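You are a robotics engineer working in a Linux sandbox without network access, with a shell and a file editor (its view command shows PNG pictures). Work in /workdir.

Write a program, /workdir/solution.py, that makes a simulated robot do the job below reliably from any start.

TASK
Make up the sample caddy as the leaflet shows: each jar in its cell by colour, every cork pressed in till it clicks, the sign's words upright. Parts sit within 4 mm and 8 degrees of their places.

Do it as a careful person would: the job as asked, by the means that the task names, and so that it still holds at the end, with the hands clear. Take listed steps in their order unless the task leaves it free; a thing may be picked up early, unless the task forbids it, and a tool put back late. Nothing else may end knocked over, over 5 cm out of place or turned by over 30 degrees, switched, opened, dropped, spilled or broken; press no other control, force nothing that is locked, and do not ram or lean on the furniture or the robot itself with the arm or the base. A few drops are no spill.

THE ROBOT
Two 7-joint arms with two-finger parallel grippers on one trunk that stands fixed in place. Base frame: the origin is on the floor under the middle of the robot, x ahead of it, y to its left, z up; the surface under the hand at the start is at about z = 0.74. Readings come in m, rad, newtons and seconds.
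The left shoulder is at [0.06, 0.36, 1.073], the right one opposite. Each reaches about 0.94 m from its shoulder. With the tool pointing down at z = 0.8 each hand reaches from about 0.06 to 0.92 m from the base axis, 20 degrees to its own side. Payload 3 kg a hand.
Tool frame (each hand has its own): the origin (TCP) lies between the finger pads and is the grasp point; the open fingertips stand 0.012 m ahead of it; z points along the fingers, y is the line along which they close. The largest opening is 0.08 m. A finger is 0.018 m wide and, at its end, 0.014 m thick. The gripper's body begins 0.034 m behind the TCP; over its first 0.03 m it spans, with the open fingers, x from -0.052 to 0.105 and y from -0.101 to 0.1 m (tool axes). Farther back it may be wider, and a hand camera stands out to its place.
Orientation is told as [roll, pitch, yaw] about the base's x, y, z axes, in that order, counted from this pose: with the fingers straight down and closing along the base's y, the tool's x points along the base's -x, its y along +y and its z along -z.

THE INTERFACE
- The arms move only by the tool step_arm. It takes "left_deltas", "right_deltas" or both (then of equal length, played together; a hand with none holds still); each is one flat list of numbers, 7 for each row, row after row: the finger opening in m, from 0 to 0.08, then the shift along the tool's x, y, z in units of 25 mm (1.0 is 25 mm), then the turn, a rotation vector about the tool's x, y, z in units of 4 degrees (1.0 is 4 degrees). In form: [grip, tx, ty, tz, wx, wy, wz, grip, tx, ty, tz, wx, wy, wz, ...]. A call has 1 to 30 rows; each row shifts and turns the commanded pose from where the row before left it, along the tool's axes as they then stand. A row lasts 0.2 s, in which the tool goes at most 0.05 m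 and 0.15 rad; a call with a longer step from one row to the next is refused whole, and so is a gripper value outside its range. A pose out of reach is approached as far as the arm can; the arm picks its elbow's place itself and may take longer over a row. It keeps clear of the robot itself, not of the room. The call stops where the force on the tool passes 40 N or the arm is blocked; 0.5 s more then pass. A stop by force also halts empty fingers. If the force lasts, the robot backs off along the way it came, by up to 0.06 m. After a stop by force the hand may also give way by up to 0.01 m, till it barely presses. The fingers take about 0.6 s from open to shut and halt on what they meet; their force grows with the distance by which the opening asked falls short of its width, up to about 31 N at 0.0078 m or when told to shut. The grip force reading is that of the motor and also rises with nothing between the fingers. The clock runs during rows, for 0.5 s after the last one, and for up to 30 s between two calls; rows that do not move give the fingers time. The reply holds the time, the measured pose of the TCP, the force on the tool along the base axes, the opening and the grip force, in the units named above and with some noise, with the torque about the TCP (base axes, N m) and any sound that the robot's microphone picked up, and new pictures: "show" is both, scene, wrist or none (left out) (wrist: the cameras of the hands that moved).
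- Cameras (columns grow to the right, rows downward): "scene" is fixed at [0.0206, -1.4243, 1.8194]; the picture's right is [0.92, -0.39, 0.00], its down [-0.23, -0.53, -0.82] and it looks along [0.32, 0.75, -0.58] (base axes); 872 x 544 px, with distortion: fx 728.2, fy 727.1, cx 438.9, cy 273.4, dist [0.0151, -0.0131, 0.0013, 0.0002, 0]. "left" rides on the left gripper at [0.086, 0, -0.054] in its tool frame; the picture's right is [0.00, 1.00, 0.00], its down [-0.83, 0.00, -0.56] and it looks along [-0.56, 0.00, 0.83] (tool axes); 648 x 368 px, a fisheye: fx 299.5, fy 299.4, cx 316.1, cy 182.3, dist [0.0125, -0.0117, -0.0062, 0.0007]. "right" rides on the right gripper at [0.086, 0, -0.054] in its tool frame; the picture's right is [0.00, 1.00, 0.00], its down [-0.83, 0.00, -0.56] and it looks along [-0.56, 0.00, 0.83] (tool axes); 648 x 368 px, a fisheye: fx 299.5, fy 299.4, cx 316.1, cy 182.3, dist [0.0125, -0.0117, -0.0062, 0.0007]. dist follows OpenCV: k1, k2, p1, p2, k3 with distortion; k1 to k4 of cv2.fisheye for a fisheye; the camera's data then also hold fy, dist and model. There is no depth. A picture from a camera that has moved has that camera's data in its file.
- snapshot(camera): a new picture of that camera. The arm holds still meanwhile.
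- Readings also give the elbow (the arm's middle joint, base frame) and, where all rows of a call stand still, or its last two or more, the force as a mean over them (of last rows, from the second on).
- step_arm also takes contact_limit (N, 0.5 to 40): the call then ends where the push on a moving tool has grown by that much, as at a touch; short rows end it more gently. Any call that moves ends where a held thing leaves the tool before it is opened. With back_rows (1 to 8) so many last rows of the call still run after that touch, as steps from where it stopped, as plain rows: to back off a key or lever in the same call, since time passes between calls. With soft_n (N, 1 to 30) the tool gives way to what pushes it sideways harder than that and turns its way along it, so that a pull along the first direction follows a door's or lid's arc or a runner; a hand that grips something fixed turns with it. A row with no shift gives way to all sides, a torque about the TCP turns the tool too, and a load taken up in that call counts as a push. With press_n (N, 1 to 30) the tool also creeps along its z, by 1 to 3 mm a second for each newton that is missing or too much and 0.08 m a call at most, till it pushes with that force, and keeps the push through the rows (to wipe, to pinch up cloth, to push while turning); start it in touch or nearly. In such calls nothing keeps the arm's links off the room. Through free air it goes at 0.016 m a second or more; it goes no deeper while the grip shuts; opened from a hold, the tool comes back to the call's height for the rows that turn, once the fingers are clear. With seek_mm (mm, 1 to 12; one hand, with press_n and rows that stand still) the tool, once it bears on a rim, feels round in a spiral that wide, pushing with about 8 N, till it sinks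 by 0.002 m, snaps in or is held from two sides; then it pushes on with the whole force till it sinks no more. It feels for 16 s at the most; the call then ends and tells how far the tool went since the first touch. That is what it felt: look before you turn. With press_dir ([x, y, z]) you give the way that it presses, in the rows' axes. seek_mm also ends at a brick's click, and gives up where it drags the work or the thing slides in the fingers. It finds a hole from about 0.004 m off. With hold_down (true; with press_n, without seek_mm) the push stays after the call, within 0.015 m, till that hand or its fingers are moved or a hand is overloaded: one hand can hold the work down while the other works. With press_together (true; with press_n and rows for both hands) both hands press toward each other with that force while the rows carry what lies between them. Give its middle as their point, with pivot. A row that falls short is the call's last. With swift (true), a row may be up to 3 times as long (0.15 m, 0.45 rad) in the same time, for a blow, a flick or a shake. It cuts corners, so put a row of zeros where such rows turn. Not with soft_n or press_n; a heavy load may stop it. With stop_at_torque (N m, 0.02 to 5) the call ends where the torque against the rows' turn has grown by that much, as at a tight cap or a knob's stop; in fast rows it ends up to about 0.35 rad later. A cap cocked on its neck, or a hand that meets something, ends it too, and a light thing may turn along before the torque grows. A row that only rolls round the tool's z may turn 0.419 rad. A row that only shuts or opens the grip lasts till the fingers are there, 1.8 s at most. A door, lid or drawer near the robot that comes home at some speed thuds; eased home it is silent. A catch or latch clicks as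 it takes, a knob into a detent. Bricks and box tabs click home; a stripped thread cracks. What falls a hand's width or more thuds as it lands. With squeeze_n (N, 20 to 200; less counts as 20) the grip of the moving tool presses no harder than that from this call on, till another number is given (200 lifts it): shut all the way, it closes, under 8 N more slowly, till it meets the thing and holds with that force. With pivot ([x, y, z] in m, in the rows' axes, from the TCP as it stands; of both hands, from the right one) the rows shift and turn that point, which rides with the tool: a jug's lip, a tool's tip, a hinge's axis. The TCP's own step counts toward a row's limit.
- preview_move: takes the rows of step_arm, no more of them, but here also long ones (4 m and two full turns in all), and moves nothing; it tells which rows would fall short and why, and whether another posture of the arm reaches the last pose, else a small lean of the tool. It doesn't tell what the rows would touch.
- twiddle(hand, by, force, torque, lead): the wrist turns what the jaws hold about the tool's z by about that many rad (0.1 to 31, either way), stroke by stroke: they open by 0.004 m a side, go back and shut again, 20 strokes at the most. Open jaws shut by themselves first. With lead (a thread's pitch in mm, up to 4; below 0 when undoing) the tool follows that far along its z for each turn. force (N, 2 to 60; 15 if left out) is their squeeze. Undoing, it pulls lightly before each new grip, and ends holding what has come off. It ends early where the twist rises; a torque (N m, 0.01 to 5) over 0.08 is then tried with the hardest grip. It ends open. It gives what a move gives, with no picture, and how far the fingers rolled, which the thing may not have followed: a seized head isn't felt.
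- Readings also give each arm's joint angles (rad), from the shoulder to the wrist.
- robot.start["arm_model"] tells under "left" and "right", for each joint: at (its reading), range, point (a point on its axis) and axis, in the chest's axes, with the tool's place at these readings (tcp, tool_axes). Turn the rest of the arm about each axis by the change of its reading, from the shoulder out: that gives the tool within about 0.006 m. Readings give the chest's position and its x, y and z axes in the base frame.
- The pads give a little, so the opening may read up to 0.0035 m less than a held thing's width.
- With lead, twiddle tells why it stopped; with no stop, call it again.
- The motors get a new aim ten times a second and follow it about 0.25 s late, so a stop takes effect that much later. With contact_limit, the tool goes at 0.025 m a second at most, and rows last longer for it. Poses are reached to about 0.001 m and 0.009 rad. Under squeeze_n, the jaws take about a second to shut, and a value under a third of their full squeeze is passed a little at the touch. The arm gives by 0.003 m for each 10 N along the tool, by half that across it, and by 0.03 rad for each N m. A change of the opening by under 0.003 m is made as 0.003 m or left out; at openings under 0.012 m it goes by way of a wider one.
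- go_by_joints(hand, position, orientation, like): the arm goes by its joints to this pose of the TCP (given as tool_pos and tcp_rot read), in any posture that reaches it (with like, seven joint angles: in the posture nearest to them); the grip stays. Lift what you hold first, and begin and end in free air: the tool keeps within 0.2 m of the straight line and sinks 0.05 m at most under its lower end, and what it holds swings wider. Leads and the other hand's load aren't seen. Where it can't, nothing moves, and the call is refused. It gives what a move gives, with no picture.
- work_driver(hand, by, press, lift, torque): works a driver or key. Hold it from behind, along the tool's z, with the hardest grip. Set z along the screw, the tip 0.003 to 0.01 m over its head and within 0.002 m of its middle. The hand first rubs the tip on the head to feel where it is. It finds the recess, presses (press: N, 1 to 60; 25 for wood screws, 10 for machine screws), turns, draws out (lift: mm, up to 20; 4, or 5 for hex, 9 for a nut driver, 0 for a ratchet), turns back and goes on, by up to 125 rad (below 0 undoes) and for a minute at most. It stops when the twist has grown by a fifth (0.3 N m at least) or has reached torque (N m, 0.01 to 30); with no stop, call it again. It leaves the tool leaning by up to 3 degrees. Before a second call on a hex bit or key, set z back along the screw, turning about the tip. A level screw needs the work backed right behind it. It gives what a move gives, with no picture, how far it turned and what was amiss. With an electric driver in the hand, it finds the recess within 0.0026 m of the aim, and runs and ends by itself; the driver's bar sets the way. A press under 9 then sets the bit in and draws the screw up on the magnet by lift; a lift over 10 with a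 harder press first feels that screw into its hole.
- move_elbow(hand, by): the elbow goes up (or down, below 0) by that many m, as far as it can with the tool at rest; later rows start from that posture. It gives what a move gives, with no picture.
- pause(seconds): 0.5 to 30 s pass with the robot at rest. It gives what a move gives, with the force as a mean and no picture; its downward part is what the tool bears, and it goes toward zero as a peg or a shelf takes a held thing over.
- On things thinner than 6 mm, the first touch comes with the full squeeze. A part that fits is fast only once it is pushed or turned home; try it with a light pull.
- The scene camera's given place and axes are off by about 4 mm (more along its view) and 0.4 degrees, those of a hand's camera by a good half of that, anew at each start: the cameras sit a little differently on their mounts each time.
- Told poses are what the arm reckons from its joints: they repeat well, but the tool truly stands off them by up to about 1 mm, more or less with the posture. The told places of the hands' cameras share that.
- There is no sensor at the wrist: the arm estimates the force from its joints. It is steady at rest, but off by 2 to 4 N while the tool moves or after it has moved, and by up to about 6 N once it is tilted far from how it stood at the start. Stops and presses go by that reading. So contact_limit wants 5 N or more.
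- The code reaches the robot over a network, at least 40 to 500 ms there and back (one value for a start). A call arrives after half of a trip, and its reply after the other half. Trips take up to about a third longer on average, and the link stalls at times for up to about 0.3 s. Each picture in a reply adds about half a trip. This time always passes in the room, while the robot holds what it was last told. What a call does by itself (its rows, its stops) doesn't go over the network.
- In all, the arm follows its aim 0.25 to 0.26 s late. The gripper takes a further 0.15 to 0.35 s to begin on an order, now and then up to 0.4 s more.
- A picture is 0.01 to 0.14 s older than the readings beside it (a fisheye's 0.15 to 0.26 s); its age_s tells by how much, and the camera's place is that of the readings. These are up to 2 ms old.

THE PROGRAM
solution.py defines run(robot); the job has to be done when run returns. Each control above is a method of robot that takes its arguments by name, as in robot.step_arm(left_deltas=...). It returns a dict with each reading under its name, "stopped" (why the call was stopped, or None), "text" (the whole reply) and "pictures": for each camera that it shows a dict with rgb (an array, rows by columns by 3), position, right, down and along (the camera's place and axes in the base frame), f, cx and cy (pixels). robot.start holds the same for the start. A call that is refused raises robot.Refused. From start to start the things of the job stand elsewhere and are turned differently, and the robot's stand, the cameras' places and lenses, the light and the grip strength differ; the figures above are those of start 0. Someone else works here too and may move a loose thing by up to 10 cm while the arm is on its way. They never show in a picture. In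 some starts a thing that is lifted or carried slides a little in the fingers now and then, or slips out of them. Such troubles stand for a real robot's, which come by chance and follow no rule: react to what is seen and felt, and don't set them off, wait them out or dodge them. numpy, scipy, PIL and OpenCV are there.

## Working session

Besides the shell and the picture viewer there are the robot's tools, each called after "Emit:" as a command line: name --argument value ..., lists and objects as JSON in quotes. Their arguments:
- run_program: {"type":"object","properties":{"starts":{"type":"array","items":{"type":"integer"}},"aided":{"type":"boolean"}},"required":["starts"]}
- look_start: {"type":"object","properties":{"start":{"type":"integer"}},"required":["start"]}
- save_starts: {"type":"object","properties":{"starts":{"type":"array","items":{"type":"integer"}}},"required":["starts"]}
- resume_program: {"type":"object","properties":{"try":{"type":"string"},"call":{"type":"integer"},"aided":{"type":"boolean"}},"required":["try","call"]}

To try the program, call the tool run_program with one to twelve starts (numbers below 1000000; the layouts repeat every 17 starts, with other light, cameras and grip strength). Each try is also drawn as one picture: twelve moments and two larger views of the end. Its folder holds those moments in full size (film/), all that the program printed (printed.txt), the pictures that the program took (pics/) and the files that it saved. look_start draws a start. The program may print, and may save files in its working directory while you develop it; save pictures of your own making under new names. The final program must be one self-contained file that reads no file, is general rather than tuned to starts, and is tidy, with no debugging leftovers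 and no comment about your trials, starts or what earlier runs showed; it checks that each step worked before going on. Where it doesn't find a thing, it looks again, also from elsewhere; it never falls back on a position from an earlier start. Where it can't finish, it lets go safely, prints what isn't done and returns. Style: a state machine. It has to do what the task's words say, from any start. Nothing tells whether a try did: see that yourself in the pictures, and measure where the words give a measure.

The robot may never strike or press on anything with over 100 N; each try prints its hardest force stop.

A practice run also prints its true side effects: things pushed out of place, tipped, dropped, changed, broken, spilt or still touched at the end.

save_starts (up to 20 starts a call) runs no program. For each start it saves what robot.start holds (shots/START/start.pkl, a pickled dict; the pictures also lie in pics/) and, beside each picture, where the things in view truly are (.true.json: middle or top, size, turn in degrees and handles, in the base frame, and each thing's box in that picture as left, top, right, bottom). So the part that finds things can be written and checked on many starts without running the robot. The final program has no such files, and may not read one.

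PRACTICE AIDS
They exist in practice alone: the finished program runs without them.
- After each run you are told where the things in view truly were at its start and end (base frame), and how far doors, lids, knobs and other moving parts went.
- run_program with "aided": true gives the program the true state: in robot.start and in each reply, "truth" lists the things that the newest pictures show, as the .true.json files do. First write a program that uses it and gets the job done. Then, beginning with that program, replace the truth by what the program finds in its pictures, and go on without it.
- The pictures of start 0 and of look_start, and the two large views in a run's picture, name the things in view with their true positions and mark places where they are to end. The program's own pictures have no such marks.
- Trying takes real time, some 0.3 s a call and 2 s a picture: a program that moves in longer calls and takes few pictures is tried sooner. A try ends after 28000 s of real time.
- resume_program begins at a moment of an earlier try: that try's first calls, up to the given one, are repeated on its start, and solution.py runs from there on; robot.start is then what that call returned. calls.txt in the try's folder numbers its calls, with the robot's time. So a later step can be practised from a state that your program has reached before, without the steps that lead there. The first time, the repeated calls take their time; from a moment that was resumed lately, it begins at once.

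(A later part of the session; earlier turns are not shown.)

```bash
cd /workdir; cat dev/x2.py dev/drop.py dev/fresh.py; echo ------; cat dev/x4.py; echo -----; cat dev/show.sh dev/resume.sh dev/ed.py; ls runs | tail -40; sed -n 1,30p runs/019_start120/calls.txt | cut -c1-150
```

```text
def _true_near(j,key,spot):
    tr=[t for t in j.rig.reply.get('truth',[]) if key in t['name'] and t['tilt']>3 and t['centre'][2]<.88]
    return min(tr,key=lambda t:np.linalg.norm(np.subtract(t['centre'],spot))) if tr else None
def _inspect(j,part,key):
    j.resume=State.CHOOSE; j.recover()
    spot=np.r_[part.centre[:2],TABLE+.02]; arm=j.idle_arm(spot); j.make_room(arm); arm.opening=.08
    j.look_about(arm,spot); n=j.rig.robot.n
    t=_true_near(j,key,spot); log('DATA',part.name,'wide',n-1,n,'spot',_f(spot,3),t)
    if t:
        j.look_about(arm,np.array(t['centre']),.17); log('DATA',part.name,'close',j.rig.robot.n,_true_near(j,key,t['centre']))
def run(robot):
    _LOG[0]=open('log.txt','w'); j=Job(Rec(robot)); _J[0]=j; s=j.scene; rng=_rng(robot)
    try:
        j.survey(); j.bring_caddy(); j.calibrate(); j.fetch_rack(); j.lift_sign()
        if rng.random()<.5:
            _DROPS['sign']=int(rng.integers(2,9))
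            try: j.free(j.right)
            except Trouble: _inspect(j,s.sign,'sign')
            order=[s.spoon]
        else: order=[s.dividers[0],s.dividers[int(rng.integers(1,3))],s.spoon]
        for part in order:
            j.part=part
            try:
                j.take(); _DROPS[part.name]=int(rng.integers(2,7) if rng.random()<.7 else rng.integers(7,14)); j.insert()
            except Trouble:
                _inspect(j,part,part.name.split()[-1] if part is s.spoon else ' '.join(part.name.split()[-2:]))
        if j.left.load:
            _DROPS['sign']=0
            try: _let_fall(j.rig,j.left,[j.left.aim])
            except Trouble: _inspect(j,s.sign,'sign')
    except Exception: log(traceback.format_exc()); print('EXC',traceback.format_exc().splitlines()[-1][:200])
# ---- dev: forced drops.  _DROPS: {part name: rows of free flight after the grip at which it falls}
_DROPS={}; _flown=collections.Counter()
_play0=Rig.play
def _let_fall(rig,arm,way):
    log('  FORCED DROP',arm.load.name,len(way))
    rows=arm.rows(way)
    for k in range(max(0,len(way)-2),len(way)): rows[7*k]=0.012
    thing=arm.load; del _DROPS[thing.name]
    rig.call(rig.robot.step_arm,{arm:way},**{arm.side+'_deltas':rows})
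    _play0(rig,{arm:[arm.aim]})
def _play_drop(rig,ways,look=False,**o):
    for arm,way in ways.items():
        if arm.load and arm.load.name in _DROPS and not o and len(way)>3:
            left=_DROPS[arm.load.name]-_flown[arm.load.name]; _flown[arm.load.name]+=len(way)
            if left<=len(way): _let_fall(rig,arm,way[:min(30,max(1,left))])
    return _play0(rig,ways,look,**o)
Rig.play=_play_drop
def _rng(robot): return np.random.default_rng(int(abs(robot.start['left_tool_pos'][0]*1e4+robot.start['pictures']['left']['f']*1e3)))
# ---- dev: a Job for resume_program experiments, built from a recorded start, with the truth for a scene
import re
def _fresh(robot,run,upto=4):
    _LOG[0]=open('log.txt','w'); now=robot.start
    with open('/workdir/runs/'+run+'/log.pkl','rb') as f: first=unpack(pickle.load(f)[2])
    rec=Rec(robot); rec.start=first; j=Job(rec); _J[0]=j; j.rig.reply=now
    side=None
    for l in open('/workdir/runs/'+run+'/log.txt'):
        m=re.search(r'play (\w) ',l)
        if m: side={'l':j.left,'r':j.right}[m.group(1)]
        m=re.search(r'mount \[(.*?)\] \[(.*?)\]',l)
        if m: side.mount=frame(np.array(m.group(1).split(),float)/1000,rotation(np.radians(np.array(m.group(2).split(),float))))
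    for arm in j.rig.arms: arm.aim=arm.pose
    j.scene.area=(.24,1,-.6,.7); j.scene.room=[(room_shape(j.scene.area),np.eye(4))]
    return j
def _tr(j,key,near=None):
    tr=[t for t in j.rig.reply.get('truth',[]) if key in t['name']]
    if not tr: return None
    t=min(tr,key=lambda t:0 if near is None else np.linalg.norm(np.subtract(t['centre'],near)))
    return t['centre'],t['tilt'],t['yaw'],t['foot_top_z']
------
def run(robot):
    j=_fresh(robot,'019_start120'); s=j.scene
    s.caddy.seen_at(shift(.400,.0175,TABLE)@turn(Z,-90.2)); s.rack.seen_at(shift(.835,-.122,BOARD)@turn(Z,-90))
    for f in (t_pinch,t_sign,t_spoon):
        try: f(j)
        except Exception: log(traceback.format_exc())
def touch(arm,g,axis=Z):
    arm.go(moved(g,.010*axis)); arm.creep(moved(g,-.003*axis),7,.004); log('touch %.1f'%((origin(arm.pose)-origin(g))[2]*1000))
def t_pinch(j):
    arm=j.right; near=[(.657,-.107,.749)]
    def T(tag): log('  TRUE',tag,_tr(j,'short',near[0]))
    P=shift(.657,-.107,BOARD)@turn(Z,-96)
    g=P@shift(0,0,FINGERTIPS)@turn(Z,180)@turn(Y,180)
    arm.opening=.05; d=moved(g,.003*Z)@turn(Z,90)
    arm.go(moved(arm.aim,.05*Z),moved(d,.1*Z),moved(d,.02*Z),look=True); T('start')
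    touch(arm,d); j.rig.play({arm:[arm.aim]*2+arm.way([arm.aim,moved(arm.aim,-.03*X)],.012,.06)},press_n=8); T('dragged')
    g=placed(g,np.r_[_tr(j,'short',near[0])[0][:2],origin(g)[2]]); arm.opening=.048; arm.go(moved(arm.aim,.03*Z),moved(g,.03*Z),look=True); T('left')
    touch(arm,g)
    arm.jaws(0); T('pinched')
    arm.go(moved(arm.aim,.06*Z),look=True); T('lifted')
    if arm.width<.03: return
    C=j.scene.caddy.pose; near[0]=apply(C,(.09,0,.06))
    g=C@shift(.098-.006,0,CADDY_TOP+FINGERTIPS)@turn(Z,90)@turn(Y,180)
    if not arm.reaches(g) or arm.effort(g)>arm.effort(g@turn(Z,180)): g=g@turn(Z,180)
    arm.go(moved(arm.aim,.05*Z),moved(g,.06*Z),moved(g,.02*Z),look=True); T('over caddy')
    touch(arm,g); arm.jaws(.048); arm.go(moved(arm.aim,.06*Z),look=True); T('laid')
    c=np.array(_tr(j,'short',near[0])[0])
    L=shift(c[0],c[1],TABLE+CADDY_TOP+.0015)@turn(Z,-90.2+90)@turn(X,90)@shift(0,0,-.02)
    log('plate frame',_f(L[:3,1]),_f(L[:3,2]))
    scoop(j,arm,L,.04,50,T)
def scoop(j,arm,L,H,beta,T,w=.03):
    opts=[face_grip((0,0,H-.002),f) for f in (0,180)]
    grip=min(opts,key=lambda q: arm.effort(L@turn(X,-beta)@q)+9*(not arm.reaches(L@turn(X,-beta)@q)))
    G=L@turn(X,-beta)@grip; side=np.sign((G[:3,1])@(L@turn(X,-beta))[:3,1])
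    def tool(th,depth,under=0):
        E=apply(L@turn(X,-th),(0,-.0015,H))
        return placed(G,E)@shift(0,side*(w/2-under),depth-FINGERTIPS)
    arm.opening=w; start=tool(0,.008,.003)
    log('lowest %.1f'%(1000*(lowest(arm.bodies(start,w))-TABLE)),'reach',arm.reaches(start),arm.stretch(start))
    arm.go(backed(start,.06),look=True); arm.go(backed(start,.02)); arm.creep(start); T('under')
    end=beta-math.degrees(w/2/H)*.7
    for th in np.linspace(0,end,4)[1:]:
        arm.go(tool(th,.008+.006*th/end),step=.005); T(th)
    arm.go(G,step=.005); T('G'); arm.jaws(0); T('shut')
    arm.go(moved(G,.03*Z),tool_pose(origin(G)+.06*Z,heading(-G[:3,0])),look=True); T('upright'); log('tcp',_f(origin(arm.pose),4))
    up=tool_pose((.55,-.42,.80),heading(-G[:3,0])); arm.go(moved(arm.aim,.05*Z),moved(up,.1*Z),up); arm.jaws(.08); j.park(arm)
def t_sign(j):
    arm=j.left
    def T(tag): log('  TRUE',tag,_tr(j,'sign'))
    g=tool_pose((.39,.388,TABLE+.003+FINGERTIPS),-60); arm.opening=.06
    arm.go(moved(g,.1*Z),moved(g,.02*Z),look=True); T('start'); touch(arm,g)
    to=tool_pose((.40,.1155+.0575+.03,origin(arm.aim)[2]),0)
    j.rig.play({arm:[arm.aim]*2+arm.way([arm.aim,to],.012,.06)},press_n=8); T('dragged')
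    arm.go(moved(arm.aim,.05*Z),look=True); T('left')
    c=np.array(_tr(j,'sign')[0]); H=.115
    S=shift(c[0],.1155,TABLE)
    rho=3
    def tool(back,up): return S@shift(0,back,up)@turn(X,rho)@turn(Z,-90)@turn(Y,180)@shift(.009,0,-FINGERTIPS)
    log('tool x',_f(tool(0,0)[:3,0]),_f(tool(0,0)[:3,2],2),arm.reaches(tool(.14,0)),arm.wrist_turn(tool(.14,0)))
    b=c[1]+.0575-.1155; arm.opening=.06
    j.fly(arm,tool(b+.006,.03)); touch(arm,tool(b+.006,0)); off=inverse(tool(b+.006,0))@arm.aim
    r=H-.003
    arm.go(tool(r,0)@off,step=.004); T('at stop'); log('caddy',_tr(j,'caddy'))
    for th in (5,12,25,40,55,70,85,92,100):
        a=math.radians(th); r=np.interp(th,(0,40,70,85),(H-.003,H-.007,H-.004,H-.002)); back=np.interp(th,(40,70),(0,.004))
        arm.go(tool(r*math.cos(a)+.002*math.sin(a)-back,r*math.sin(a))@off,step=.004,look=th in (25,70,100)); T(th)
        if th>=12 and abs(_tr(j,'sign')[1]-90)<2: break
    log('caddy',_tr(j,'caddy'))
    arm.go(moved(arm.aim,.05*Z),look=True); T('up'); j.park(arm); T('parked')
def t_spoon(j):
    s=j.scene; sp=s.spoon
    def T(tag): log('  TRUE',tag,_tr(j,'spoon'))
    P=shift(.398,-.128,.745)@turn(Z,-169)@turn(Y,90)@shift(0,0,-.0545); sp.in_rack=None; sp.seen_at(P)
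    arm=j.right; g=P@face_grip((-.007,0,.06),0,-90); g=min((g,g@turn(Z,180)),key=lambda q:abs(arm.wrist_turn(q))); arm.opening=.024
    j.fly(arm,moved(g,.05*Z),look=True); touch(arm,g); arm.jaws(0); T('shut'); hold=inverse(arm.pose)@P
    P=shift(.44,-.25,.745)@turn(Z,-100)@turn(Y,90)@shift(0,0,-.0545); g=P@inverse(hold)
    arm.go(moved(arm.aim,.05*Z),moved(g,.05*Z),moved(g,.01*Z),look=True); arm.creep(g,7); arm.jaws(.024); arm.go(moved(arm.aim,.05*Z),look=True); T('moved')
    sp.seen_at(P)
    g=P@face_grip((-.0098,0,.068),0,-45)
    log('reach',[(a.reaches(g),a.stretch(g),a.wrist_turn(g),a.reaches(backed(g))) for a in j.rig.arms])
    arm.opening=.024
    j.fly(arm,moved(g,.08*Z),look=True); T('start'); touch(arm,g); arm.jaws(0); T('shut')
    arm.take(sp,inverse(arm.pose)@P); arm.go(moved(arm.aim,.08*Z),look=True); T('lifted')
    seats=[sp.seat@turn(Z,a) for a in (90,-90)]
    log([(a.reaches(s.caddy.pose@q@inverse(arm.hold)),a.fits(s.caddy.pose@q@inverse(arm.hold),j.fixtures(sp))) for a in [arm] for q in seats])
    sp.seat=min(seats,key=lambda q:arm.effort(s.caddy.pose@q@inverse(arm.hold))+9*(not arm.reaches(s.caddy.pose@q@inverse(arm.hold))))
    j.arm=arm; j.part=sp; j.insert(); j.check(); T('end')
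-----
cut -c1-${2:-170} /workdir/runs/$1*/log.txt | sed 's/^\[ *\([0-9]*\) [^]]*\]/\1/' | sed 's/err \[[^]]*\] \[[^]]*\]//; s/j3 [-0-9.]*//' | grep -v -e '^ ' -e TEXT
#!/bin/bash
# usage: resume.sh 008_start3 38
echo "_RESUME=('/workdir/runs/$1',$2)" > /tmp/res.py; bash /workdir/dev/build.sh dev /tmp/res.py
def sub(f,a,b,n=1):
    f=f if f.startswith('/') else '/workdir/src/'+[x for x in __import__('os').listdir('/workdir/src') if x.startswith(f)][0]
    s=open(f).read(); assert s.count(a)>=1,(f,a); assert n==0 or s.count(a)==1,('many',f,a); open(f,'w').write(s.replace(a,b))
def between(f,a,b,new):
    f='/workdir/src/'+[x for x in __import__('os').listdir('/workdir/src') if x.startswith(f)][0]
    s=open(f).read(); i=s.index(a); k=s.index(b,i+1); open(f,'w').write(s[:i]+new+s[k:])
015_start56
015_start57
015_start58
015_start60
015_start61
015_start62
015_start64
015_start65
015_start66
016_start64
017_start13
018_start102
018_start103
018_start106
018_start107
018_start108
018_start109
018_start110
018_start112
018_start113
018_start115
018_start117
018_start118
019_start119
019_start120
019_start121
019_start122
019_start123
019_start124
019_start126
019_start128
019_start130
019_start131
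019_start133
019_start135
020_start120
021_start120
022_start120
023_start120
024_start120
1 3.6 s step_arm
2 6.9 s step_arm
3 10.5 s step_arm
4 13.8 s step_arm
5 26.8 s step_arm
6 34.0 s step_arm
7 35.5 s step_arm
8 37.4 s step_arm
9 38.9 s step_arm
10 41.3 s step_arm
11 48.3 s step_arm
12 49.6 s step_arm
13 50.8 s step_arm
14 52.0 s step_arm
15 55.9 s step_arm
16 60.0 s step_arm
17 64.2 s step_arm
18 68.4 s step_arm
19 72.8 s step_arm
20 76.9 s step_arm
21 81.2 s step_arm
22 87.0 s step_arm
23 92.3 s step_arm
24 93.5 s step_arm
25 95.4 s step_arm
26 96.7 s step_arm
27 98.8 s step_arm
28 102.2 s step_arm
29 106.8 s step_arm
30 108.2 s step_arm
```

```bash
cd /workdir; cat src/e_find.py; cat src/a_geom.py
```

```text
# ------------------------------------------------------------------ finding things

FLAT = np.array([0.004, 0.004, 0, 0, 0, 3])
LOOSE = np.array([0.003, 0.003, 0.003, 5, 5, 3])
ROUND_MATCH = 0.48


def best(findings):
    """The best of some (match, pose) pairs."""
    return max(findings, key=lambda each: each[0], default=(0.0, None))


def centred(shape, pose, spot):
    """The pose, shifted level so that the shape's middle comes over the spot."""
    return moved(pose, (spot - apply(pose, shape.centre)) * (1, 1, 0))


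def settle(shape, pose, views, reach, turns=(0,), others=(), freedom=FLAT):
    """Looks for a shape that rests near a pose; gives (match, pose)."""
    poses = [turned(shape, pose, Z, degrees) for degrees in turns]
    offsets = grid((reach, reach, 0), np.clip(reach / 8, 0.001, 0.003))
    pose = fit(shape, search(shape, poses, views, offsets, others)[1], views, freedom, others=others)
    return match(shape, pose, views, others=others)[0], pose


def scan(shape, pose, views):
    """Looks for a flat-lying shape that has been pushed away from a pose."""
    offsets = grid((0.03, 0.03, 0), 0.003)
    rough = best(search(shape, [moved(turned(shape, pose, Z, degrees), tile) for degrees in range(-30, 31, 5)],
                        views, offsets) for tile in grid((0.12, 0.12, 0), 0.06) if np.linalg.norm(tile) < 0.15)
    return settle(shape, rough[1], views, 0.004, (-2, 0, 2))


def find_caddy(views, area):
    """The caddy is looked for about dark patches amid wood, which could be its floor."""
    spots, dark = colour_map(views, "dark", TABLE + CADDY_FLOOR, area)
    wood = cv2.GaussianBlur(colour_map(views, "wood", TABLE + CADDY_TOP, area)[1], (0, 0), 8)
    bare = colour_map(views, "table", TABLE + CADDY_FLOOR, area)[1]
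    found = (0.0, None)
    for spot in peaks(spots, dark * wood * (1 - 0.7 * bare), 0.06, 6, 0.005):
        near = best_views(views, spot)
        poses = [shift(*spot[:2], TABLE) @ turn(Z, yaw) @ shift(*np.negative(CAVITY_MIDDLE), 0)
                 for yaw in range(0, 360, 5)]
        rough = search(CADDY, poses, near, grid((0.036, 0.036, 0), 0.003))[1]
        found = best([found, settle(CADDY, rough, near, 0.004, (-2, 0, 2))])
        if found[0] > 0.6:
            break
    return found


def find_boards(views, area):
    """The rack and the jars' board, each as (match, pose), from the large tan patches."""
    boards = []
    for spot in peaks(*colour_map(views, "tan", BOARD, area), 0.25, 2, 0.3):
        near = best_views(views, spot)
        facing = centred(JAR_BOARD, shift(*spot) @ turn(Z, -90), spot)
        score, pose = settle(JAR_BOARD, facing, near, 0.054, range(-30, 31, 3))
        boards.append((settle(RACK, pose, near, 0.006, (-1, 0, 1)), (score, pose)))
    boards.sort(key=lambda each: each[1][0] - each[0][0])
    return best(rack for rack, _ in boards[:1]), best(board for _, board in boards[1:])


def find_table(views):
    """The part of the table that the job is on, as (x0, x1, y0, y1)."""
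    spots, bare = colour_map(views, "table", TABLE, (0.30, 0.80, -0.75, 0.85))
    ys = spots[0, bare.mean(0) > 0.3, 1]
    return (0.24, 1.0, ys[0], ys[-1]) if len(ys) > 100 else None


def room_shape(area):
    """What the hands must keep off: the table and what stands at its ends."""
    right, left = area[2:]
    return Blocks([box((0.2, 1.3), (right, left), (0.6, TABLE)),
                   box((-0.6, 1.3), (left, left + 0.3), (0, 1.8)),
                   box((0.2, 1.3), (right - 0.5, right), (0.6, 0.86))])


def find_leaflet(views, area, behind, others):
    """The leaflet leans back on its easel; its foot is the white band beyond x = behind."""
    spots, white = colour_map(views, "white", TABLE + 0.004, (behind, behind + 0.06, area[2] + 0.1, area[3] - 0.1))
    band = (white > 0.5).sum(0) >= 2
    band &= np.convolve(band, np.ones(16))[:len(band)] > 10
    if band.sum() < 12:
        return 0.0, None
    foot = np.median(spots[(white > 0.5).argmax(0)[band], 0, 0])
    corner = shift(foot, spots[0, band, 1].max(), TABLE)
    return settle(LEAFLET, corner @ turn(Y, LEAFLET_LEAN), views, 0.024, others=others)


def resting_poses(shape, tilt, ground=TABLE):
    """The ways in which a round thing may rest at a tilt."""
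    poses = [turn(Z, yaw) @ turn(Y, tilt) for yaw in range(0, 360, 360 if tilt % 180 == 0 else 45 if tilt < 45 else 20)]
    return [moved(pose, Z * (ground - lowest([(shape, pose)]))) for pose in poses]


def find_round(shape, spot, views, reach, others=(), grounds=(TABLE, BOARD)):
    """Looks for a jar or a cork about a spot, however it rests; leaning is taken as less likely."""
    small, offsets = [view.shrunk(spot) for view in views], grid((reach, reach, 0), 0.002)
    found = []
    for tilt, ground in itertools.product(TILTS[shape], grounds):
        rough = [search(shape, [centred(shape, pose, spot)], small, offsets, others)
                 for pose in resting_poses(shape, tilt, ground)]
        freedom = np.array([0.003, 0.003, 0.001] + [3 if tilt % 180 else 0.3] * 2 + [8])
        for _, pose in sorted(rough, key=lambda each: -each[0])[:2]:
            pose = fit(shape, pose, small, freedom, others=others, reaches=(3, 2, 1.5))
            pose = search(shape, [pose], views, grid([0.001] * 3, 0.0005), others)[1]
            pose = fit(shape, pose, views, freedom, others=others, reaches=(3, 2, 1.5))
            found.append((match(shape, pose, views, others=others)[0] - 0.08 * (tilt == 20), pose))
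    return best(found)


def find_jar(colour, views, area, others=()):
    """A jar is looked for about the patches of its colour."""
    found = (0.0, None)
    for spot in peaks(*colour_map(views, colour, TABLE + 0.035, area), 0.05, 6, 0.12):
        near = best_views(views, spot)
        score, pose = find_round(JAR, spot, near, 0.016, others)
        if colour_share(JAR, pose, near, colour) > 0.3:
            found = best([found, (score, pose)])
        if found[0] > 0.55:
            break
    return found


def colour_share(shape, pose, views, colour):
    """How much of a round thing's core has the colour in the pictures."""
    core = apply(pose, shape.centre + grid((shape.width / 3, shape.width / 3, shape.height / 2.5), 0.005))
    seen = np.concatenate([view.has_colour(core[None], colour)[0, view.shows(core)] for view in views])
    return seen.sum() / (len(seen) + 1)


def find_corks(views, area, others=()):
    """Corks are looked for wherever the pictures are tan and not plain; the best come first."""
    height = TABLE + 0.017
    spots, tan = colour_map(views, "tan", height, area)
    busy = ground_map(views, View.edge_strength, height, area)[1]
    likely = (cv2.blur(tan, (3, 3)) > 0.5) & (cv2.blur(busy, (7, 7)) > 0.12)
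    for shape, pose in others:
        likely[likely] = shape.distance(apply(inverse(pose), spots[likely] + 0.002 * Z)) > 0.008
    offsets = np.vstack([grid((0.02, 0.02, 0), 0.0025) + Z * lift for lift in (0, 0.008)])
    poses = resting_poses(CORK, 0) + resting_poses(CORK, 90)[::2]
    rough = []
    for row, column in np.unique(np.argwhere(likely) // 8, axis=0):
        spot = spots[0, 0] + np.array([8 * row + 3.5, 8 * column + 3.5, 0]) * 0.005
        rough.append(search(CORK, [centred(CORK, pose, spot) for pose in poses], best_views(views, spot), offsets, others))
    corks = []
    for score, pose in distinct(rough)[:12]:
        spot = apply(pose, CORK.centre)
        near = best_views(views, spot)
        score, pose = find_round(CORK, spot, near, 0.008, others)
        if colour_share(CORK, pose, near, "tan") > 0.5 and gap((CORK, pose), others) > -0.005:
            corks.append((score, pose))
    return distinct(corks)


def distinct(corks):
    """Of (match, pose) pairs that overlap only the best is kept."""
    kept = []
    for score, pose in sorted(corks, key=lambda each: -each[0]):
        if all(np.linalg.norm(apply(pose, CORK.centre) - apply(other, CORK.centre)) > 0.028 for _, other in kept):
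            kept.append((score, pose))
    return kept


def fallen_poses(figure):
    """The ways in which a plate or the spoon may lie: first those that are level on something, then those that lean."""
    for kinds in ([(90, ground) for ground in LEVELS], [(lean, TABLE + 0.006) for lean in range(0, 121, 10)]):
        poses = [moved(turn(X, lean), Z * (ground - lowest([(figure, turn(X, lean))]))) for lean, ground in kinds]
        yield [turn(Z, yaw) @ pose for pose in poses for yaw in range(0, 360, 6)]


def unrest(figure, pose, others):
    """How far a thing floats above all others or lies inside one; upright, it may stand in a slot."""
    foot = lowest([(figure, pose)]) - TABLE
    sunk = -min(shape.distance(apply(inverse(place) @ pose, figure.points)).min() for shape, place in others)
    return max(min(foot, gap((figure, pose), others)), -foot, 2 * sunk * (angle(pose[:3, 2], Z) > 8))


def likeness(figure, pose, views, others=()):
    """How much the pictures look like a figure at a pose: all pieces of its rim, its marks and its plain parts."""
    def busy(points):
        seen = [view.edge_strength(points[None])[0, view.shows(points, others)] for view in views]
        return np.concatenate(seen + [[0.3]]).mean()

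    rim = [match(piece, pose, views, others=others)[0] for piece in figure.pieces]
    return (min(rim) + np.mean(rim)) / 2 + 0.5 * (busy(apply(pose, figure.marked)) - busy(apply(pose, figure.plain)))


def find_fallen(shape, likely, spot, reach, views, others):
    """Looks for a plate or the spoon at some likely poses and within reach of a spot; gives (likeness, pose) pairs."""
    def alike(pose, other):
        return np.linalg.norm(apply(pose, figure.skin) - apply(other, figure.skin), axis=1).max() < 0.008

    figure, found = FIGURES[shape], []
    small, offsets = [view.shrunk(spot, 0.002) for view in views], grid((0.033, 0.033, 0), 0.003)
    for poses, doubt in zip(fallen_poses(figure), (0.0, 0.1)):
        rough = [search(figure, [centred(figure, pose, spot + tile)], small, offsets)
                 for tile in grid((reach - 0.033, reach - 0.033, 0), 0.066) for pose in poses]
        rough = [pose for score, pose in rough if score > 0.25 and unrest(figure, pose, others) < 0.009]
        kept = [(pose, -0.1) for pose in likely]
        for pose in sorted(rough, key=lambda pose: -likeness(figure, pose, small)):
            if len(kept) < 20 and not any(alike(pose, other) for other, _ in kept):
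                kept.append((pose, doubt))
        for pose, against in kept:
            pose = settle(figure, pose, small, 0.012, (-4, -2, 0, 2, 4), others)[1]
            loose = fit(figure, fit(figure, pose, small, LOOSE, others=others), views, LOOSE / 2, others=others)
            for pose, extra in ((fit(figure, pose, views, FLAT / 2, others=others), 0.0), (loose, 0.05)):
                extra += 40 * max(0, unrest(figure, pose, others) - 0.003)
                found.append((likeness(figure, pose, views + small, others) - against - extra, pose))
        if best(found)[0] > 0.6:
            break
    return found


"""Makes up the sample caddy as the leaflet shows it.

The job is a state machine (class Job): survey the table, bring the caddy within reach
of both arms, then put in the dividers, the jars, the corks, the spoon and the sign.
Things are found by laying their known edges over the pictures of the hand cameras.
Poses are 4 x 4 matrices in the base frame; lengths are in m, angles in degrees unless
they belong to a rotation vector or a joint.
"""
import collections
import contextlib
import copy
import enum
import functools
import itertools
import math

import cv2
import numpy as np
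from scipy.optimize import minimize
from scipy.spatial.transform import Rotation

cv2.setNumThreads(1)


# ------------------------------------------------------------------ poses

X, Y, Z = np.eye(3)


def unit(vectors):
    vectors = np.asarray(vectors, float)
    return vectors / (np.linalg.norm(vectors, axis=-1, keepdims=True) + 1e-12)


def rotation(vector):
    return cv2.Rodrigues(np.asarray(vector, float))[0]


def rotation_vector(matrix):
    return Rotation.from_matrix(matrix).as_rotvec()


def frame(position=(0, 0, 0), axes=np.eye(3)):
    pose = np.eye(4)
    pose[:3, :3], pose[:3, 3] = axes, position
    return pose


def shift(x, y, z):
    return frame((x, y, z))


def turn(axis, degrees):
    return frame(axes=rotation(np.asarray(axis) * math.radians(degrees)))


def inverse(pose):
    return frame(-pose[:3, :3].T @ pose[:3, 3], pose[:3, :3].T)


def apply(pose, points):
    return np.asarray(points, float) @ pose[:3, :3].T + pose[:3, 3]


def origin(pose):
    return pose[:3, 3]


def moved(pose, offset):
    return frame(origin(pose) + offset, pose[:3, :3])


def placed(pose, position):
    return frame(position, pose[:3, :3])


def levelled(pose, height):
    """The pose set flat at a height."""
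    return shift(*origin(pose)[:2], height) @ turn(Z, heading(pose[:3, 0]))


def swing_between(a, b):
    """The least turn that takes one direction to another."""
    return turn(unit(np.cross(a, b)), angle(a, b))


def heading(vector):
    return math.degrees(math.atan2(vector[1], vector[0]))


def angle(a, b):
    return math.degrees(math.acos(np.clip(unit(a) @ unit(b), -1, 1)))


def wrapped(degrees):
    return (degrees + 180) % 360 - 180


def grid(reach, step):
    """Offsets that fill a box of the given half sizes."""
    lines = [np.arange(-round(r / step), round(r / step) + 1) * step for r in reach]
    return np.stack(np.meshgrid(*lines, indexing="ij"), -1).reshape(-1, 3)


def tool_pose(position, yaw=0.0, lean=0.0, toward=0.0):
    """The fingers point down, turned by yaw, their tips then swung toward a heading."""
    swing = turn(Z, toward) @ turn(Y, -lean) @ turn(Z, -toward)
    return placed(swing @ turn(Z, yaw) @ turn(Y, 180), position)
```

```bash
cd /workdir; grep -n -e '==' -e DATA -e TROUBLE -e FORCED runs/019_start120/log.txt | cut -c1-260; tail -3 runs/019_start120/log.txt | cut -c1-200; nproc; free -g | head -2
```

```text
1:[  0   0.0 c0] == survey 
22:[  4  13.8 c10] == bring_caddy 
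35:[ 14  52.0 c11] == calibrate 
47:[ 21  81.2 c13] == fetch_rack 
48:[ 21  81.2 c13] == lift_sign 
57:[ 27  98.8 c14] == take long divider
77:[ 42 133.6 c14] == insert long divider
78:[ 42 133.6 c15]   FORCED DROP long divider 10
79:[ 44 138.1 c15] TROUBLE the long divider has slipped out of the fingers
80:[ 44 138.1 c15] == recover long divider
84:[ 47 150.0 c15] DATA long divider wide 46 47 spot [0.501 -0.008 0.760] {'name': 'long divider', 'centre': [0.489, -0.019, 0.741], 'size': [0.151, 0.003, 0.04], 'yaw': -89.0, 'tilt': 90, 'foot_top_z': [0.74, 0.743]}
87:[ 49 158.6 c15] DATA long divider close 49 {'name': 'long divider', 'centre': [0.489, -0.019, 0.741], 'size': [0.151, 0.003, 0.04], 'yaw': -89.0, 'tilt': 90, 'foot_top_z': [0.74, 0.743]}
88:[ 49 158.6 c15] == take first short divider
97:[ 55 174.0 c16] == insert first short divider
98:[ 55 174.0 c16]   FORCED DROP first short divider 3
99:[ 57 178.0 c16] TROUBLE the first short divider has slipped out of the fingers
100:[ 57 178.0 c16] == recover first short divider
104:[ 60 190.2 c16] DATA first short divider wide 59 60 spot [0.653 -0.093 0.760] {'name': 'short divider', 'centre': [0.657, -0.107, 0.749], 'size': [0.102, 0.003, 0.04], 'yaw': -96.0, 'tilt': 90, 'foot_top_z': [0.748, 0.751]}
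107:[ 62 198.7 c16] DATA first short divider close 62 {'name': 'short divider', 'centre': [0.657, -0.107, 0.749], 'size': [0.102, 0.003, 0.04], 'yaw': -96.0, 'tilt': 90, 'foot_top_z': [0.748, 0.751]}
108:[ 62 198.7 c16] == take spoon
117:[ 68 214.2 c16] == insert spoon
118:[ 68 214.2 c17]   FORCED DROP spoon 12
119:[ 70 219.1 c17] TROUBLE the spoon has slipped out of the fingers
120:[ 70 219.1 c17] == recover spoon
124:[ 73 230.9 c17] DATA spoon wide 72 73 spot [0.424 -0.081 0.760] {'name': 'sample spoon', 'centre': [0.398, -0.128, 0.745], 'size': [0.025, 0.01, 0.109], 'yaw': -79.0, 'tilt': 90, 'foot_top_z': [0.739, 0.751]}
127:[ 75 239.5 c17] DATA spoon close 75 {'name': 'sample spoon', 'centre': [0.398, -0.128, 0.745], 'size': [0.025, 0.01, 0.109], 'yaw': -79.0, 'tilt': 90, 'foot_top_z': [0.739, 0.751]}
128:[ 75 239.5 c17]   FORCED DROP sign 1
129:[ 77 242.2 c17] TROUBLE the sign has slipped out of the fingers
130:[ 77 242.2 c17] == recover spoon
135:[ 81 255.5 c17] DATA sign wide 80 81 spot [0.472 0.369 0.760] {'name': 'header sign', 'centre': [0.39, 0.388, 0.741], 'size': [0.13, 0.003, 0.115], 'yaw': -60.0, 'tilt': 90, 'foot_top_z': [0.74, 0.743]}
138:[ 83 261.8 c17] DATA sign close 83 {'name': 'header sign', 'centre': [0.39, 0.388, 0.741], 'size': [0.13, 0.003, 0.115], 'yaw': -60.0, 'tilt': 90, 'foot_top_z': [0.74, 0.743]}
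[ 82 258.9 c17]   play l 10 L  [412.6 417.1 839.3] err [1.4 -0.1 0.8] [0.00 0.00 0.07] w 79.8 F [2.0, 0.8, 0.9] j3 -0.3 
[ 83 261.8 c17]   play l 7 L  [417.1 363.2 839.8] err [0.8 0.0 1.3] [0.11 0.04 -0.14] w 79.8 F [1.3, 0.5, 1.9] j3 -0.2 
[ 83 261.8 c17] DATA sign close 83 {'name': 'header sign', 'centre': [0.39, 0.388, 0.741], 'size': [0.13, 0.003, 0.115], 'yaw': -60.0, 'tilt': 90, 'foot_top_z': [0.74, 0.743]}
2
               total        used        free      shared  buff/cache   available
Mem:               3           0           3           0           0           3
```

```bash
cd /workdir; cat src/d_vision.py; cat src/b_shapes.py
```

```text
# ------------------------------------------------------------------ seeing

def sample(image, pixels, method=cv2.INTER_LINEAR):
    """An image's values at pixels given as an array of rows by columns by two."""
    return cv2.remap(image, np.ascontiguousarray(pixels, np.float32), None, method)


def white_balance(picture):
    """The gains that give the table top, which fills much of the picture, its known colour."""
    pixels = cv2.blur(np.asarray(picture["rgb"], np.float32), (5, 5))[::4, ::4].reshape(-1, 3)
    casts = np.log(pixels[(pixels[:, 1] > 25) & (pixels[:, 1] < 170)] / TABLE_COLOUR + 0.01)
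    casts -= casts[:, 1:2]
    cast = np.zeros(3)
    for reach in (0.18, 0.12, 0.08, 0.06):
        alike = np.linalg.norm(casts - cast, axis=1) < reach
        cast = np.median(casts[alike], axis=0) if alike.sum() > 100 else cast
    return np.exp(-cast).astype(np.float32)


class View:
    """One picture of a hand camera. `blockers` are the (shape, pose) pairs of the hands and their loads."""

    def __init__(self, picture, mount, gains, blockers):
        self.picture, self.rgb, self.gains = picture, np.asarray(picture["rgb"]), gains
        axes = Rotation.from_matrix(np.array([picture[k] for k in ("right", "down", "along")]).T)
        self.told = frame(picture["position"], axes.as_matrix())
        self.camera = self.told @ mount
        self.focal = np.array([picture["f"], picture["fy"]])
        self.middle = np.array([picture["cx"], picture["cy"]])
        self.distortion = picture["dist"]
        self.blockers = blockers

    @property
    def eye(self):
        return origin(self.camera)

    def shrunk(self, point, pixel=0.001):
        """The picture with pixels of a given size at a point; rounded edges look crisp in it."""
        scale = min(1.0, np.linalg.norm(point - self.eye) / (pixel * self.focal[0]))
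        (f, fy), (cx, cy) = self.focal * scale, (self.middle + 0.5) * scale - 0.5
        rgb = cv2.resize(self.rgb, None, fx=scale, fy=scale, interpolation=cv2.INTER_AREA)
        return View(dict(self.picture, rgb=rgb, f=f, fy=fy, cx=cx, cy=cy),
                    inverse(self.told) @ self.camera, self.gains, self.blockers)

    def project(self, points):
        local = (points - self.eye) @ self.camera[:3, :3]
        out = np.hypot(local[..., 0], local[..., 1]) + 1e-12
        off_axis = np.minimum(np.arctan2(out, local[..., 2]), 1.3)
        bent = off_axis * np.polyval([*self.distortion[::-1], 1], off_axis ** 2)
        return local[..., :2] * (bent / out)[..., None] * self.focal + self.middle

    def linearised(self, points):
        """The pixels of points, and how they move with a shift (point, base axis, pixel axis)."""
        pixels = self.project(points[:, None] + np.vstack([np.zeros(3), 1e-4 * np.eye(3)]))
        return pixels[:, 0], (pixels[:, 1:] - pixels[:, :1]) / 1e-4

    def shows(self, points, others=(), own=None):
        """Which points lie in the lens's circle with no hand or other thing before them."""
        half = np.array(self.rgb.shape[1::-1]) / 2
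        off = self.project(points) - half
        shown = (abs(off) < half - 4).all(1) & (np.linalg.norm(off, axis=1) < 0.93 * half[0])
        blockers = [(shape, pose) for shape, pose in self.blockers if shape is not own]
        for things, margin in ((blockers, 0.002), (others, 0.0)):
            for shape, pose in things:
                if shown.any():
                    back = inverse(pose)
                    shown[shown] = ~shape.hides(apply(back, points[shown]), apply(back, self.eye), margin)
        return shown

    def edges_of(self, shape, pose, others=()):
        """The shape's visible edge points, with pixels, pixel shifts and normals in the picture."""
        points, directions = shape.outline(apply(inverse(pose), self.eye))
        points, directions = apply(pose, points), directions @ pose[:3, :3].T
        shown = self.shows(points, others, shape)
        pixels, shifts = self.linearised(points[shown])
        along = unit(np.einsum("pa,pab->pb", directions[shown], shifts))
        return points[shown], pixels, shifts, np.c_[-along[:, 1], along[:, 0]]

    def smooth(self):
        return cv2.GaussianBlur(self.rgb * self.gains, (0, 0), 0.7)

    def edge_field(self):
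        """Cosine and sine of twice the gradient's direction, fading where the picture is flat."""
        light = np.log(self.smooth + 25)
        dx, dy = (cv2.Sobel(light, -1, *order, scale=1 / 8) for order in ((1, 0), (0, 1)))
        tensor = np.dstack([(dx * dx).sum(2), (dy * dy).sum(2), (dx * dy).sum(2)])
        xx, yy, xy = cv2.split(cv2.GaussianBlur(tensor, (0, 0), 0.7))
        return np.dstack([xx - yy, 2 * xy]) / (xx + yy + 0.018 ** 2)[..., None]

    def has_colour(self, points, colour):
        middle, width, saturation, value = COLOURS[colour]
        found = sample(self.smooth, self.project(points)) / 255
        h, s, v = cv2.split(cv2.cvtColor(found, cv2.COLOR_RGB2HSV))
        return ((abs(wrapped(h - middle)) <= width) & (s >= saturation[0]) & (s <= saturation[1])
                & (v >= value[0]) & (v <= value[1]))

    def busy(self):
        return cv2.GaussianBlur(np.linalg.norm(self.edge_field, axis=2), (0, 0), 2)

    def edge_strength(self, points):
        return sample(self.busy, self.project(points))

    def nearest_edges(self, pixels, normals, reach):
        """How far along its normal the picture's edge lies from each pixel, and its contrast."""
        steps = np.arange(-reach - 1.5, reach + 1.6, 0.25)
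        profile = sample(self.smooth, pixels[:, None] + normals[:, None] * steps[:, None], cv2.INTER_CUBIC)
        contrast = np.linalg.norm(profile[:, 6:] - profile[:, :-6], axis=2)
        before, here, after = contrast[:, :-2], contrast[:, 1:-1], contrast[:, 2:]
        steps = steps[4:-4]
        merit = np.sqrt(here) * np.exp(-0.5 * (steps / reach) ** 2) * (here >= before) * (here > after)
        pick = np.arange(len(pixels)), merit.argmax(1)
        bend = np.minimum(before[pick] - 2 * here[pick] + after[pick], -1e-6)
        return steps[pick[1]] + 0.125 * (before[pick] - after[pick]) / bend, here[pick] * (merit[pick] > 0)


def match(shape, pose, views, offsets=np.zeros((1, 3)), others=()):
    """How well the pictures show the shape's edges, from 0 to 1, for each offset of the pose."""
    total, count = np.zeros(len(offsets)), 0
    for view in views:
        _, pixels, shifts, normals = view.edges_of(shape, pose, others)
        if len(pixels):
            spots = pixels + (offsets @ shifts.transpose(1, 0, 2).reshape(3, -1)).reshape(len(offsets), -1, 2)
            wanted = np.c_[normals[:, 0] ** 2 - normals[:, 1] ** 2, 2 * normals.prod(1)]
            total += sample(view.edge_field, spots).reshape(len(offsets), -1) @ wanted.ravel()
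            count += len(pixels)
    return total / (count + 10)


def search(shape, poses, views, offsets, others=()):
    """The best (match, pose) among the poses, each tried at all the offsets."""
    best = -1.0, poses[0]
    for pose in poses:
        scores = match(shape, pose, views, offsets, others)
        if scores.max() > best[0]:
            best = scores.max(), moved(pose, offsets[scores.argmax()])
    return best


def edge_equations(shape, pose, view, others, reach):
    """Points, pixel misses and the misses' gradients, weighted against stray edges."""
    points, pixels, shifts, normals = view.edges_of(shape, pose, others)
    if not len(points):
        return points, np.zeros(0), points
    miss, contrast = view.nearest_edges(pixels, normals, reach)
    weight = np.clip(contrast / 25 - 0.15, 0, 1) / np.sqrt(1 + (miss / (0.3 * reach)) ** 2) / reach
    return points, miss * weight, np.einsum("pab,pb->pa", shifts, normals) * weight[:, None]


def turned(shape, pose, axis, degrees):
    middle = frame(apply(pose, shape.centre))
    return middle @ turn(axis, degrees) @ inverse(middle) @ pose


def twisted(pose, about, twist):
    """The pose after a shift and a turn that are given in the frame `about`."""
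    return about @ frame(twist[:3], rotation(twist[3:])) @ inverse(about) @ pose


def twist_rows(points, gradients, about):
    axes = about[:3, :3]
    return np.hstack([gradients @ axes, np.cross(points - origin(about), gradients) @ axes])


def fit(shape, pose, views, freedom, axes=np.eye(3), others=(), reaches=(4, 3, 2, 2, 1.5, 1.5)):
    """Lays the shape's edges on those of the pictures.

    `freedom` tells how far the shape may shift along and turn about `axes`.
    """
    spread = np.r_[freedom[:3], np.radians(freedom[3:])]
    start, gone = pose, np.zeros(6)
    about = frame(apply(pose, shape.centre), axes)
    for reach in reaches:
        points, misses, gradients = (np.concatenate(part) for part in zip(
            *(edge_equations(shape, pose, view, others, reach) for view in views)))
        rows = twist_rows(points, gradients, about) * spread
        gone += np.linalg.solve(rows.T @ rows + np.eye(6), rows.T @ misses - gone)
        pose = twisted(start, about, gone * spread)
    return pose


def fit_mount(shape, pose, views):
    """How a camera sits off its told place, from its pictures of one shape that lies flat."""
    spread = np.r_[0.004, 0.004, 0, 0, 0, 0.05, [0.003] * 3, [0.005] * 3]
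    start, about, gone = pose, frame(origin(pose)), np.zeros(12)
    for view in views:
        view.camera = view.told
    poses = [turned(shape, pose, Z, degrees) for degrees in (-1, 0, 1)]
    offsets = [origin(search(shape, poses, [view], grid([0.009] * 3, 0.001))[1]) - origin(pose) for view in views]
    rows = np.vstack([np.c_[X, Y, -view.told[:3, :3]] for view in views])
    shifts = [0, 1, 6, 7, 8]
    gone[shifts] = np.linalg.lstsq(rows, np.concatenate(offsets), rcond=None)[0] / spread[shifts]
    for reach in (6, 4, 3, 2, 2, 1.5, 1.5, 1.5):
        pose = twisted(start, about, (gone * spread)[:6])
        mount = twisted(np.eye(4), np.eye(4), (gone * spread)[6:])
        rows, misses = [], []
        for view in views:
            view.camera = view.told @ mount
            points, miss, gradients = edge_equations(shape, pose, view, (), reach)
            rows.append(np.hstack([twist_rows(points, gradients, about),
                                   -twist_rows(points, gradients, view.camera)]) * spread)
            misses.append(miss)
        rows = np.vstack(rows)
        gone += np.linalg.solve(rows.T @ rows + np.eye(12), rows.T @ np.concatenate(misses) - gone)
    return mount, pose


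def ground_map(views, measure, height, area):
    """Spots 5 mm apart over an area (x0, x1, y0, y1), and a measure's mean over the pictures."""
    xs, ys = np.arange(*area[:2], 0.005), np.arange(*area[2:], 0.005)
    spots = np.stack(np.meshgrid(xs, ys, [height], indexing="ij"), -1)[:, :, 0]
    votes, weights = np.zeros(spots.shape[:2]), np.zeros(spots.shape[:2])
    for view in views:
        steepness = unit(view.eye - spots)[..., 2]
        weight = steepness ** 4 * (steepness > 0.55)
        weight[weight > 0] *= view.shows(spots[weight > 0])
        votes += weight * measure(view, spots)
        weights += weight
    return spots, votes / (weights + 0.01)


def colour_map(views, colour, height, area):
    return ground_map(views, lambda view, spots: view.has_colour(spots, colour), height, area)


def peaks(spots, share, size, count, least):
    """The spots about which a patch of that size is richest, the best first."""
    share = cv2.GaussianBlur(share, (0, 0), size / 0.015)
    found = []
    while len(found) < count and share.max() > least:
        found.append(spots.reshape(-1, 3)[share.argmax()])
        share[np.linalg.norm(spots - found[-1], axis=2) < size] = 0
    return found


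def best_views(views, point, count=3):
    """The pictures that show a point from nearest by."""
    around = point + grid((0.02, 0.02, 0), 0.02)
    merit = [view.shows(around).mean() / np.linalg.norm(view.eye - point) ** 2 for view in views]
    return [views[i] for i in np.argsort(merit)[::-1][:count] if merit[i] >= 0.3 * max(merit)]


# ------------------------------------------------------------------ shapes

def box(xs, ys, zs):
    return np.array([sorted(xs), sorted(ys), sorted(zs)], float).T


def path(*corners):
    return list(zip(corners, corners[1:]))


def rectangle(xs, ys, z):
    (x0, x1), (y0, y1) = xs, ys
    return path((x0, y0, z), (x1, y0, z), (x1, y1, z), (x0, y1, z), (x0, y0, z))


def box_edges(solid):
    """The top rim and the upright edges of a box that stands on something."""
    xs, ys, (bottom, top) = solid.T
    return rectangle(xs, ys, top) + [((x, y, bottom), (x, y, top)) for x in xs for y in ys]


def circle(x, y, z, radius):
    return path(*[(x + radius * math.cos(a), y + radius * math.sin(a), z)
                  for a in np.linspace(0, 2 * math.pi, 17)])


def along_lines(lines, step):
    """Points spread over straight lines, and the direction of the line at each."""
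    points, directions = [np.zeros((0, 3))], [np.zeros((0, 3))]
    for start, end in np.array(lines, float).reshape(-1, 2, 3):
        count = max(1, round(np.linalg.norm(end - start) / step))
        points.append(start + np.outer(np.arange(1, count + 1) / (count + 1), end - start))
        directions.append(np.tile(unit(end - start), (count, 1)))
    return np.vstack(points), np.vstack(directions)


class Blocks:
    """A shape made of boxes, with the straight edges that show in a picture."""

    def __init__(self, boxes, lines=(), step=0.005):
        self.boxes = np.array(boxes)
        self.points, self.directions = along_lines(lines, step)
        low, high = self.boxes[:, 0].min(0), self.boxes[:, 1].max(0)
        self.centre, self.radius = (low + high) / 2, np.linalg.norm(high - low) / 2

    def skin(self):
        wires = sum((box_edges(b) + rectangle(*b.T[:2], b[0, 2]) for b in self.boxes), [])
        return np.vstack([along_lines(wires, 0.012)[0], [start for start, _ in wires]])

    def outline(self, eye):
        shown = ~self.hides(self.points, eye, -0.0002)
        return self.points[shown], self.directions[shown]

    def hides(self, points, eye, margin):
        rays = (eye - points)[:, None] + 1e-12
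        low = (self.boxes[:, 0] - margin - points[:, None]) / rays
        high = (self.boxes[:, 1] + margin - points[:, None]) / rays
        enter, leave = np.minimum(low, high).max(2), np.maximum(low, high).min(2)
        return ((enter < leave) & (leave > 0) & (leave < 1)).any(1)

    def distance(self, points):
        out = np.maximum(self.boxes[:, 0] - points[:, None], points[:, None] - self.boxes[:, 1])
        return (np.linalg.norm(np.maximum(out, 0), axis=2) + np.minimum(out.max(2), 0)).min(1)


class Plate(Blocks):
    """A thin plate that stands on its long edge, along x; it shows its rim, or edge-on both faces."""

    def __init__(self, length, height, bevel=0.0):
        self.length, self.height = length, height
        super().__init__([box((-length / 2, length / 2), (-0.0015, 0.0015), (0, height))])
        self.centre = np.array([0, 0, height / 2])
        rim = path(*[(x * length / 2, 0, z * height)
                     for x, z in ((-1, 0), (1, 0), (1, 1), (-1, 1), (-1, 0))])
        self.points, self.directions = along_lines(rim, 0.003)
        self.normals = np.cross(Y, self.directions)
        self.corners = Blocks(self.boxes, [((x, 0.001, max(z, bevel)), (x, -0.001, max(z, bevel)))
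                                           for (x, _, z), _ in rim], 0.0002)

    def outline(self, eye):
        side = 0.0015 * Y * np.sign(eye[1])
        facing = ((eye - self.points) * self.normals).sum(1, keepdims=True) > 0
        points = self.points + np.where(facing, -side, side)
        if abs(eye[1]) > 0.01:
            return points, self.directions
        facing = facing[:, 0]
        corners, across = self.corners.outline(eye)
        return (np.vstack([self.points[facing] + 0.0015 * Y, self.points[facing] - 0.0015 * Y, corners]),
                np.vstack([self.directions[facing]] * 2 + [across]))


class Figure(Blocks):
    """How a flat thing shows when it lies: its rim in several pieces, and lines along which it is marked or plain.

    All are given as chains of (x, z) corners.
    """

    def __init__(self, thickness, pieces, marked, plain):
        def lines(chains):
            return [line for chain in chains for line in path(*[(x, 0, z) for x, z in chain])]

        x, _, z = np.reshape(lines(sum(pieces, [])), (-1, 3)).T
        solid = box((x.min(), x.max()), (-thickness / 2, thickness / 2), (0, z.max()))
        super().__init__([solid], lines(sum(pieces, [])), 0.003)
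        self.pieces = [Figure(thickness, [piece], [], []) for piece in pieces] if pieces[1:] else []
        self.marked, self.plain = (along_lines(lines(chains), 0.003)[0] for chains in (marked, plain))

    def outline(self, eye):
        return self.points, self.directions


class Lathe:
    """A round shape about z, given by its profile and the rings (radius, height) that show."""

    def __init__(self, profile, rings, step=0.003):
        self.radii, self.heights = np.array(profile, float).T
        self.height, self.width = self.heights[-1], 2 * self.radii.max()
        self.centre = np.array([0, 0, self.height / 2])
        self.radius = math.hypot(self.height, self.width) / 2
        flank, slope = along_lines(path(*[(r, 0, z) for r, z in profile]), step)
        steep = slope[:, 2] > 0.6
        self.flank, self.slope = flank[steep], slope[steep]
        spots = np.array([(r, z, a) for r, z in rings
                          for a in np.arange(0, 2 * math.pi - 1e-6, 2 * math.pi / round(5 * r / step))])
        r, z, a = spots.T
        self.points = np.c_[r * np.cos(a), r * np.sin(a), z]
        self.directions = np.c_[-np.sin(a), np.cos(a), 0 * a]
        self.skin = np.array([start for r, z in profile for start, _ in circle(0, 0, z, r)])

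    def outline(self, eye):
        (r, _, z), (dr, _, dz) = self.flank.T, self.slope.T
        cosine = (r + dr / dz * (eye[2] - z)) / (math.hypot(eye[0], eye[1]) + 1e-9)
        r, z, dr, dz, cosine = (np.tile(v[abs(cosine) < 0.9], 2) for v in (r, z, dr, dz, cosine))
        a = math.atan2(eye[1], eye[0]) + np.arccos(cosine) * np.repeat([1, -1], len(r) // 2)
        points = np.vstack([self.points, np.c_[r * np.cos(a), r * np.sin(a), z]])
        directions = np.vstack([self.directions, np.c_[dr * np.cos(a), dr * np.sin(a), dz]])
        shown = ~self.hides(points, eye, -0.0003)
        return points[shown], directions[shown]

    def hides(self, points, eye, margin):
        rays = unit(eye - points)
        nearest = ((self.centre - points) * rays).sum(1, keepdims=True)
        steps = np.maximum(nearest - self.radius, 0) + self.radius * np.linspace(0.04, 2, 20)
        probes = points[:, None] + steps[..., None] * rays[:, None]
        return (self.distance(probes) < margin).any(1)

    def distance(self, points):
        z = points[..., 2]
        out = np.hypot(points[..., 0], points[..., 1]) - np.interp(z, self.heights, self.radii)
        beyond = np.maximum(-z, z - self.height)
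        return np.where((out > 0) & (beyond > 0), np.hypot(out, beyond), np.maximum(out, beyond))


def lowest(bodies):
    return min(apply(pose, shape.skin)[:, 2].min() for shape, pose in bodies)


def gap(body, others):
    """The least distance between a (shape, pose) pair and other such pairs, 0.05 m at most."""
    shape, pose = body
    least = 0.05
    for other, other_pose in others:
        relative = inverse(pose) @ other_pose
        if shape.distance(apply(relative, other.centre)[None])[0] < other.radius + least:
            least = min(least, shape.distance(apply(relative, other.skin)).min(),
                        other.distance(apply(inverse(relative), shape.skin)).min())
    return least
```

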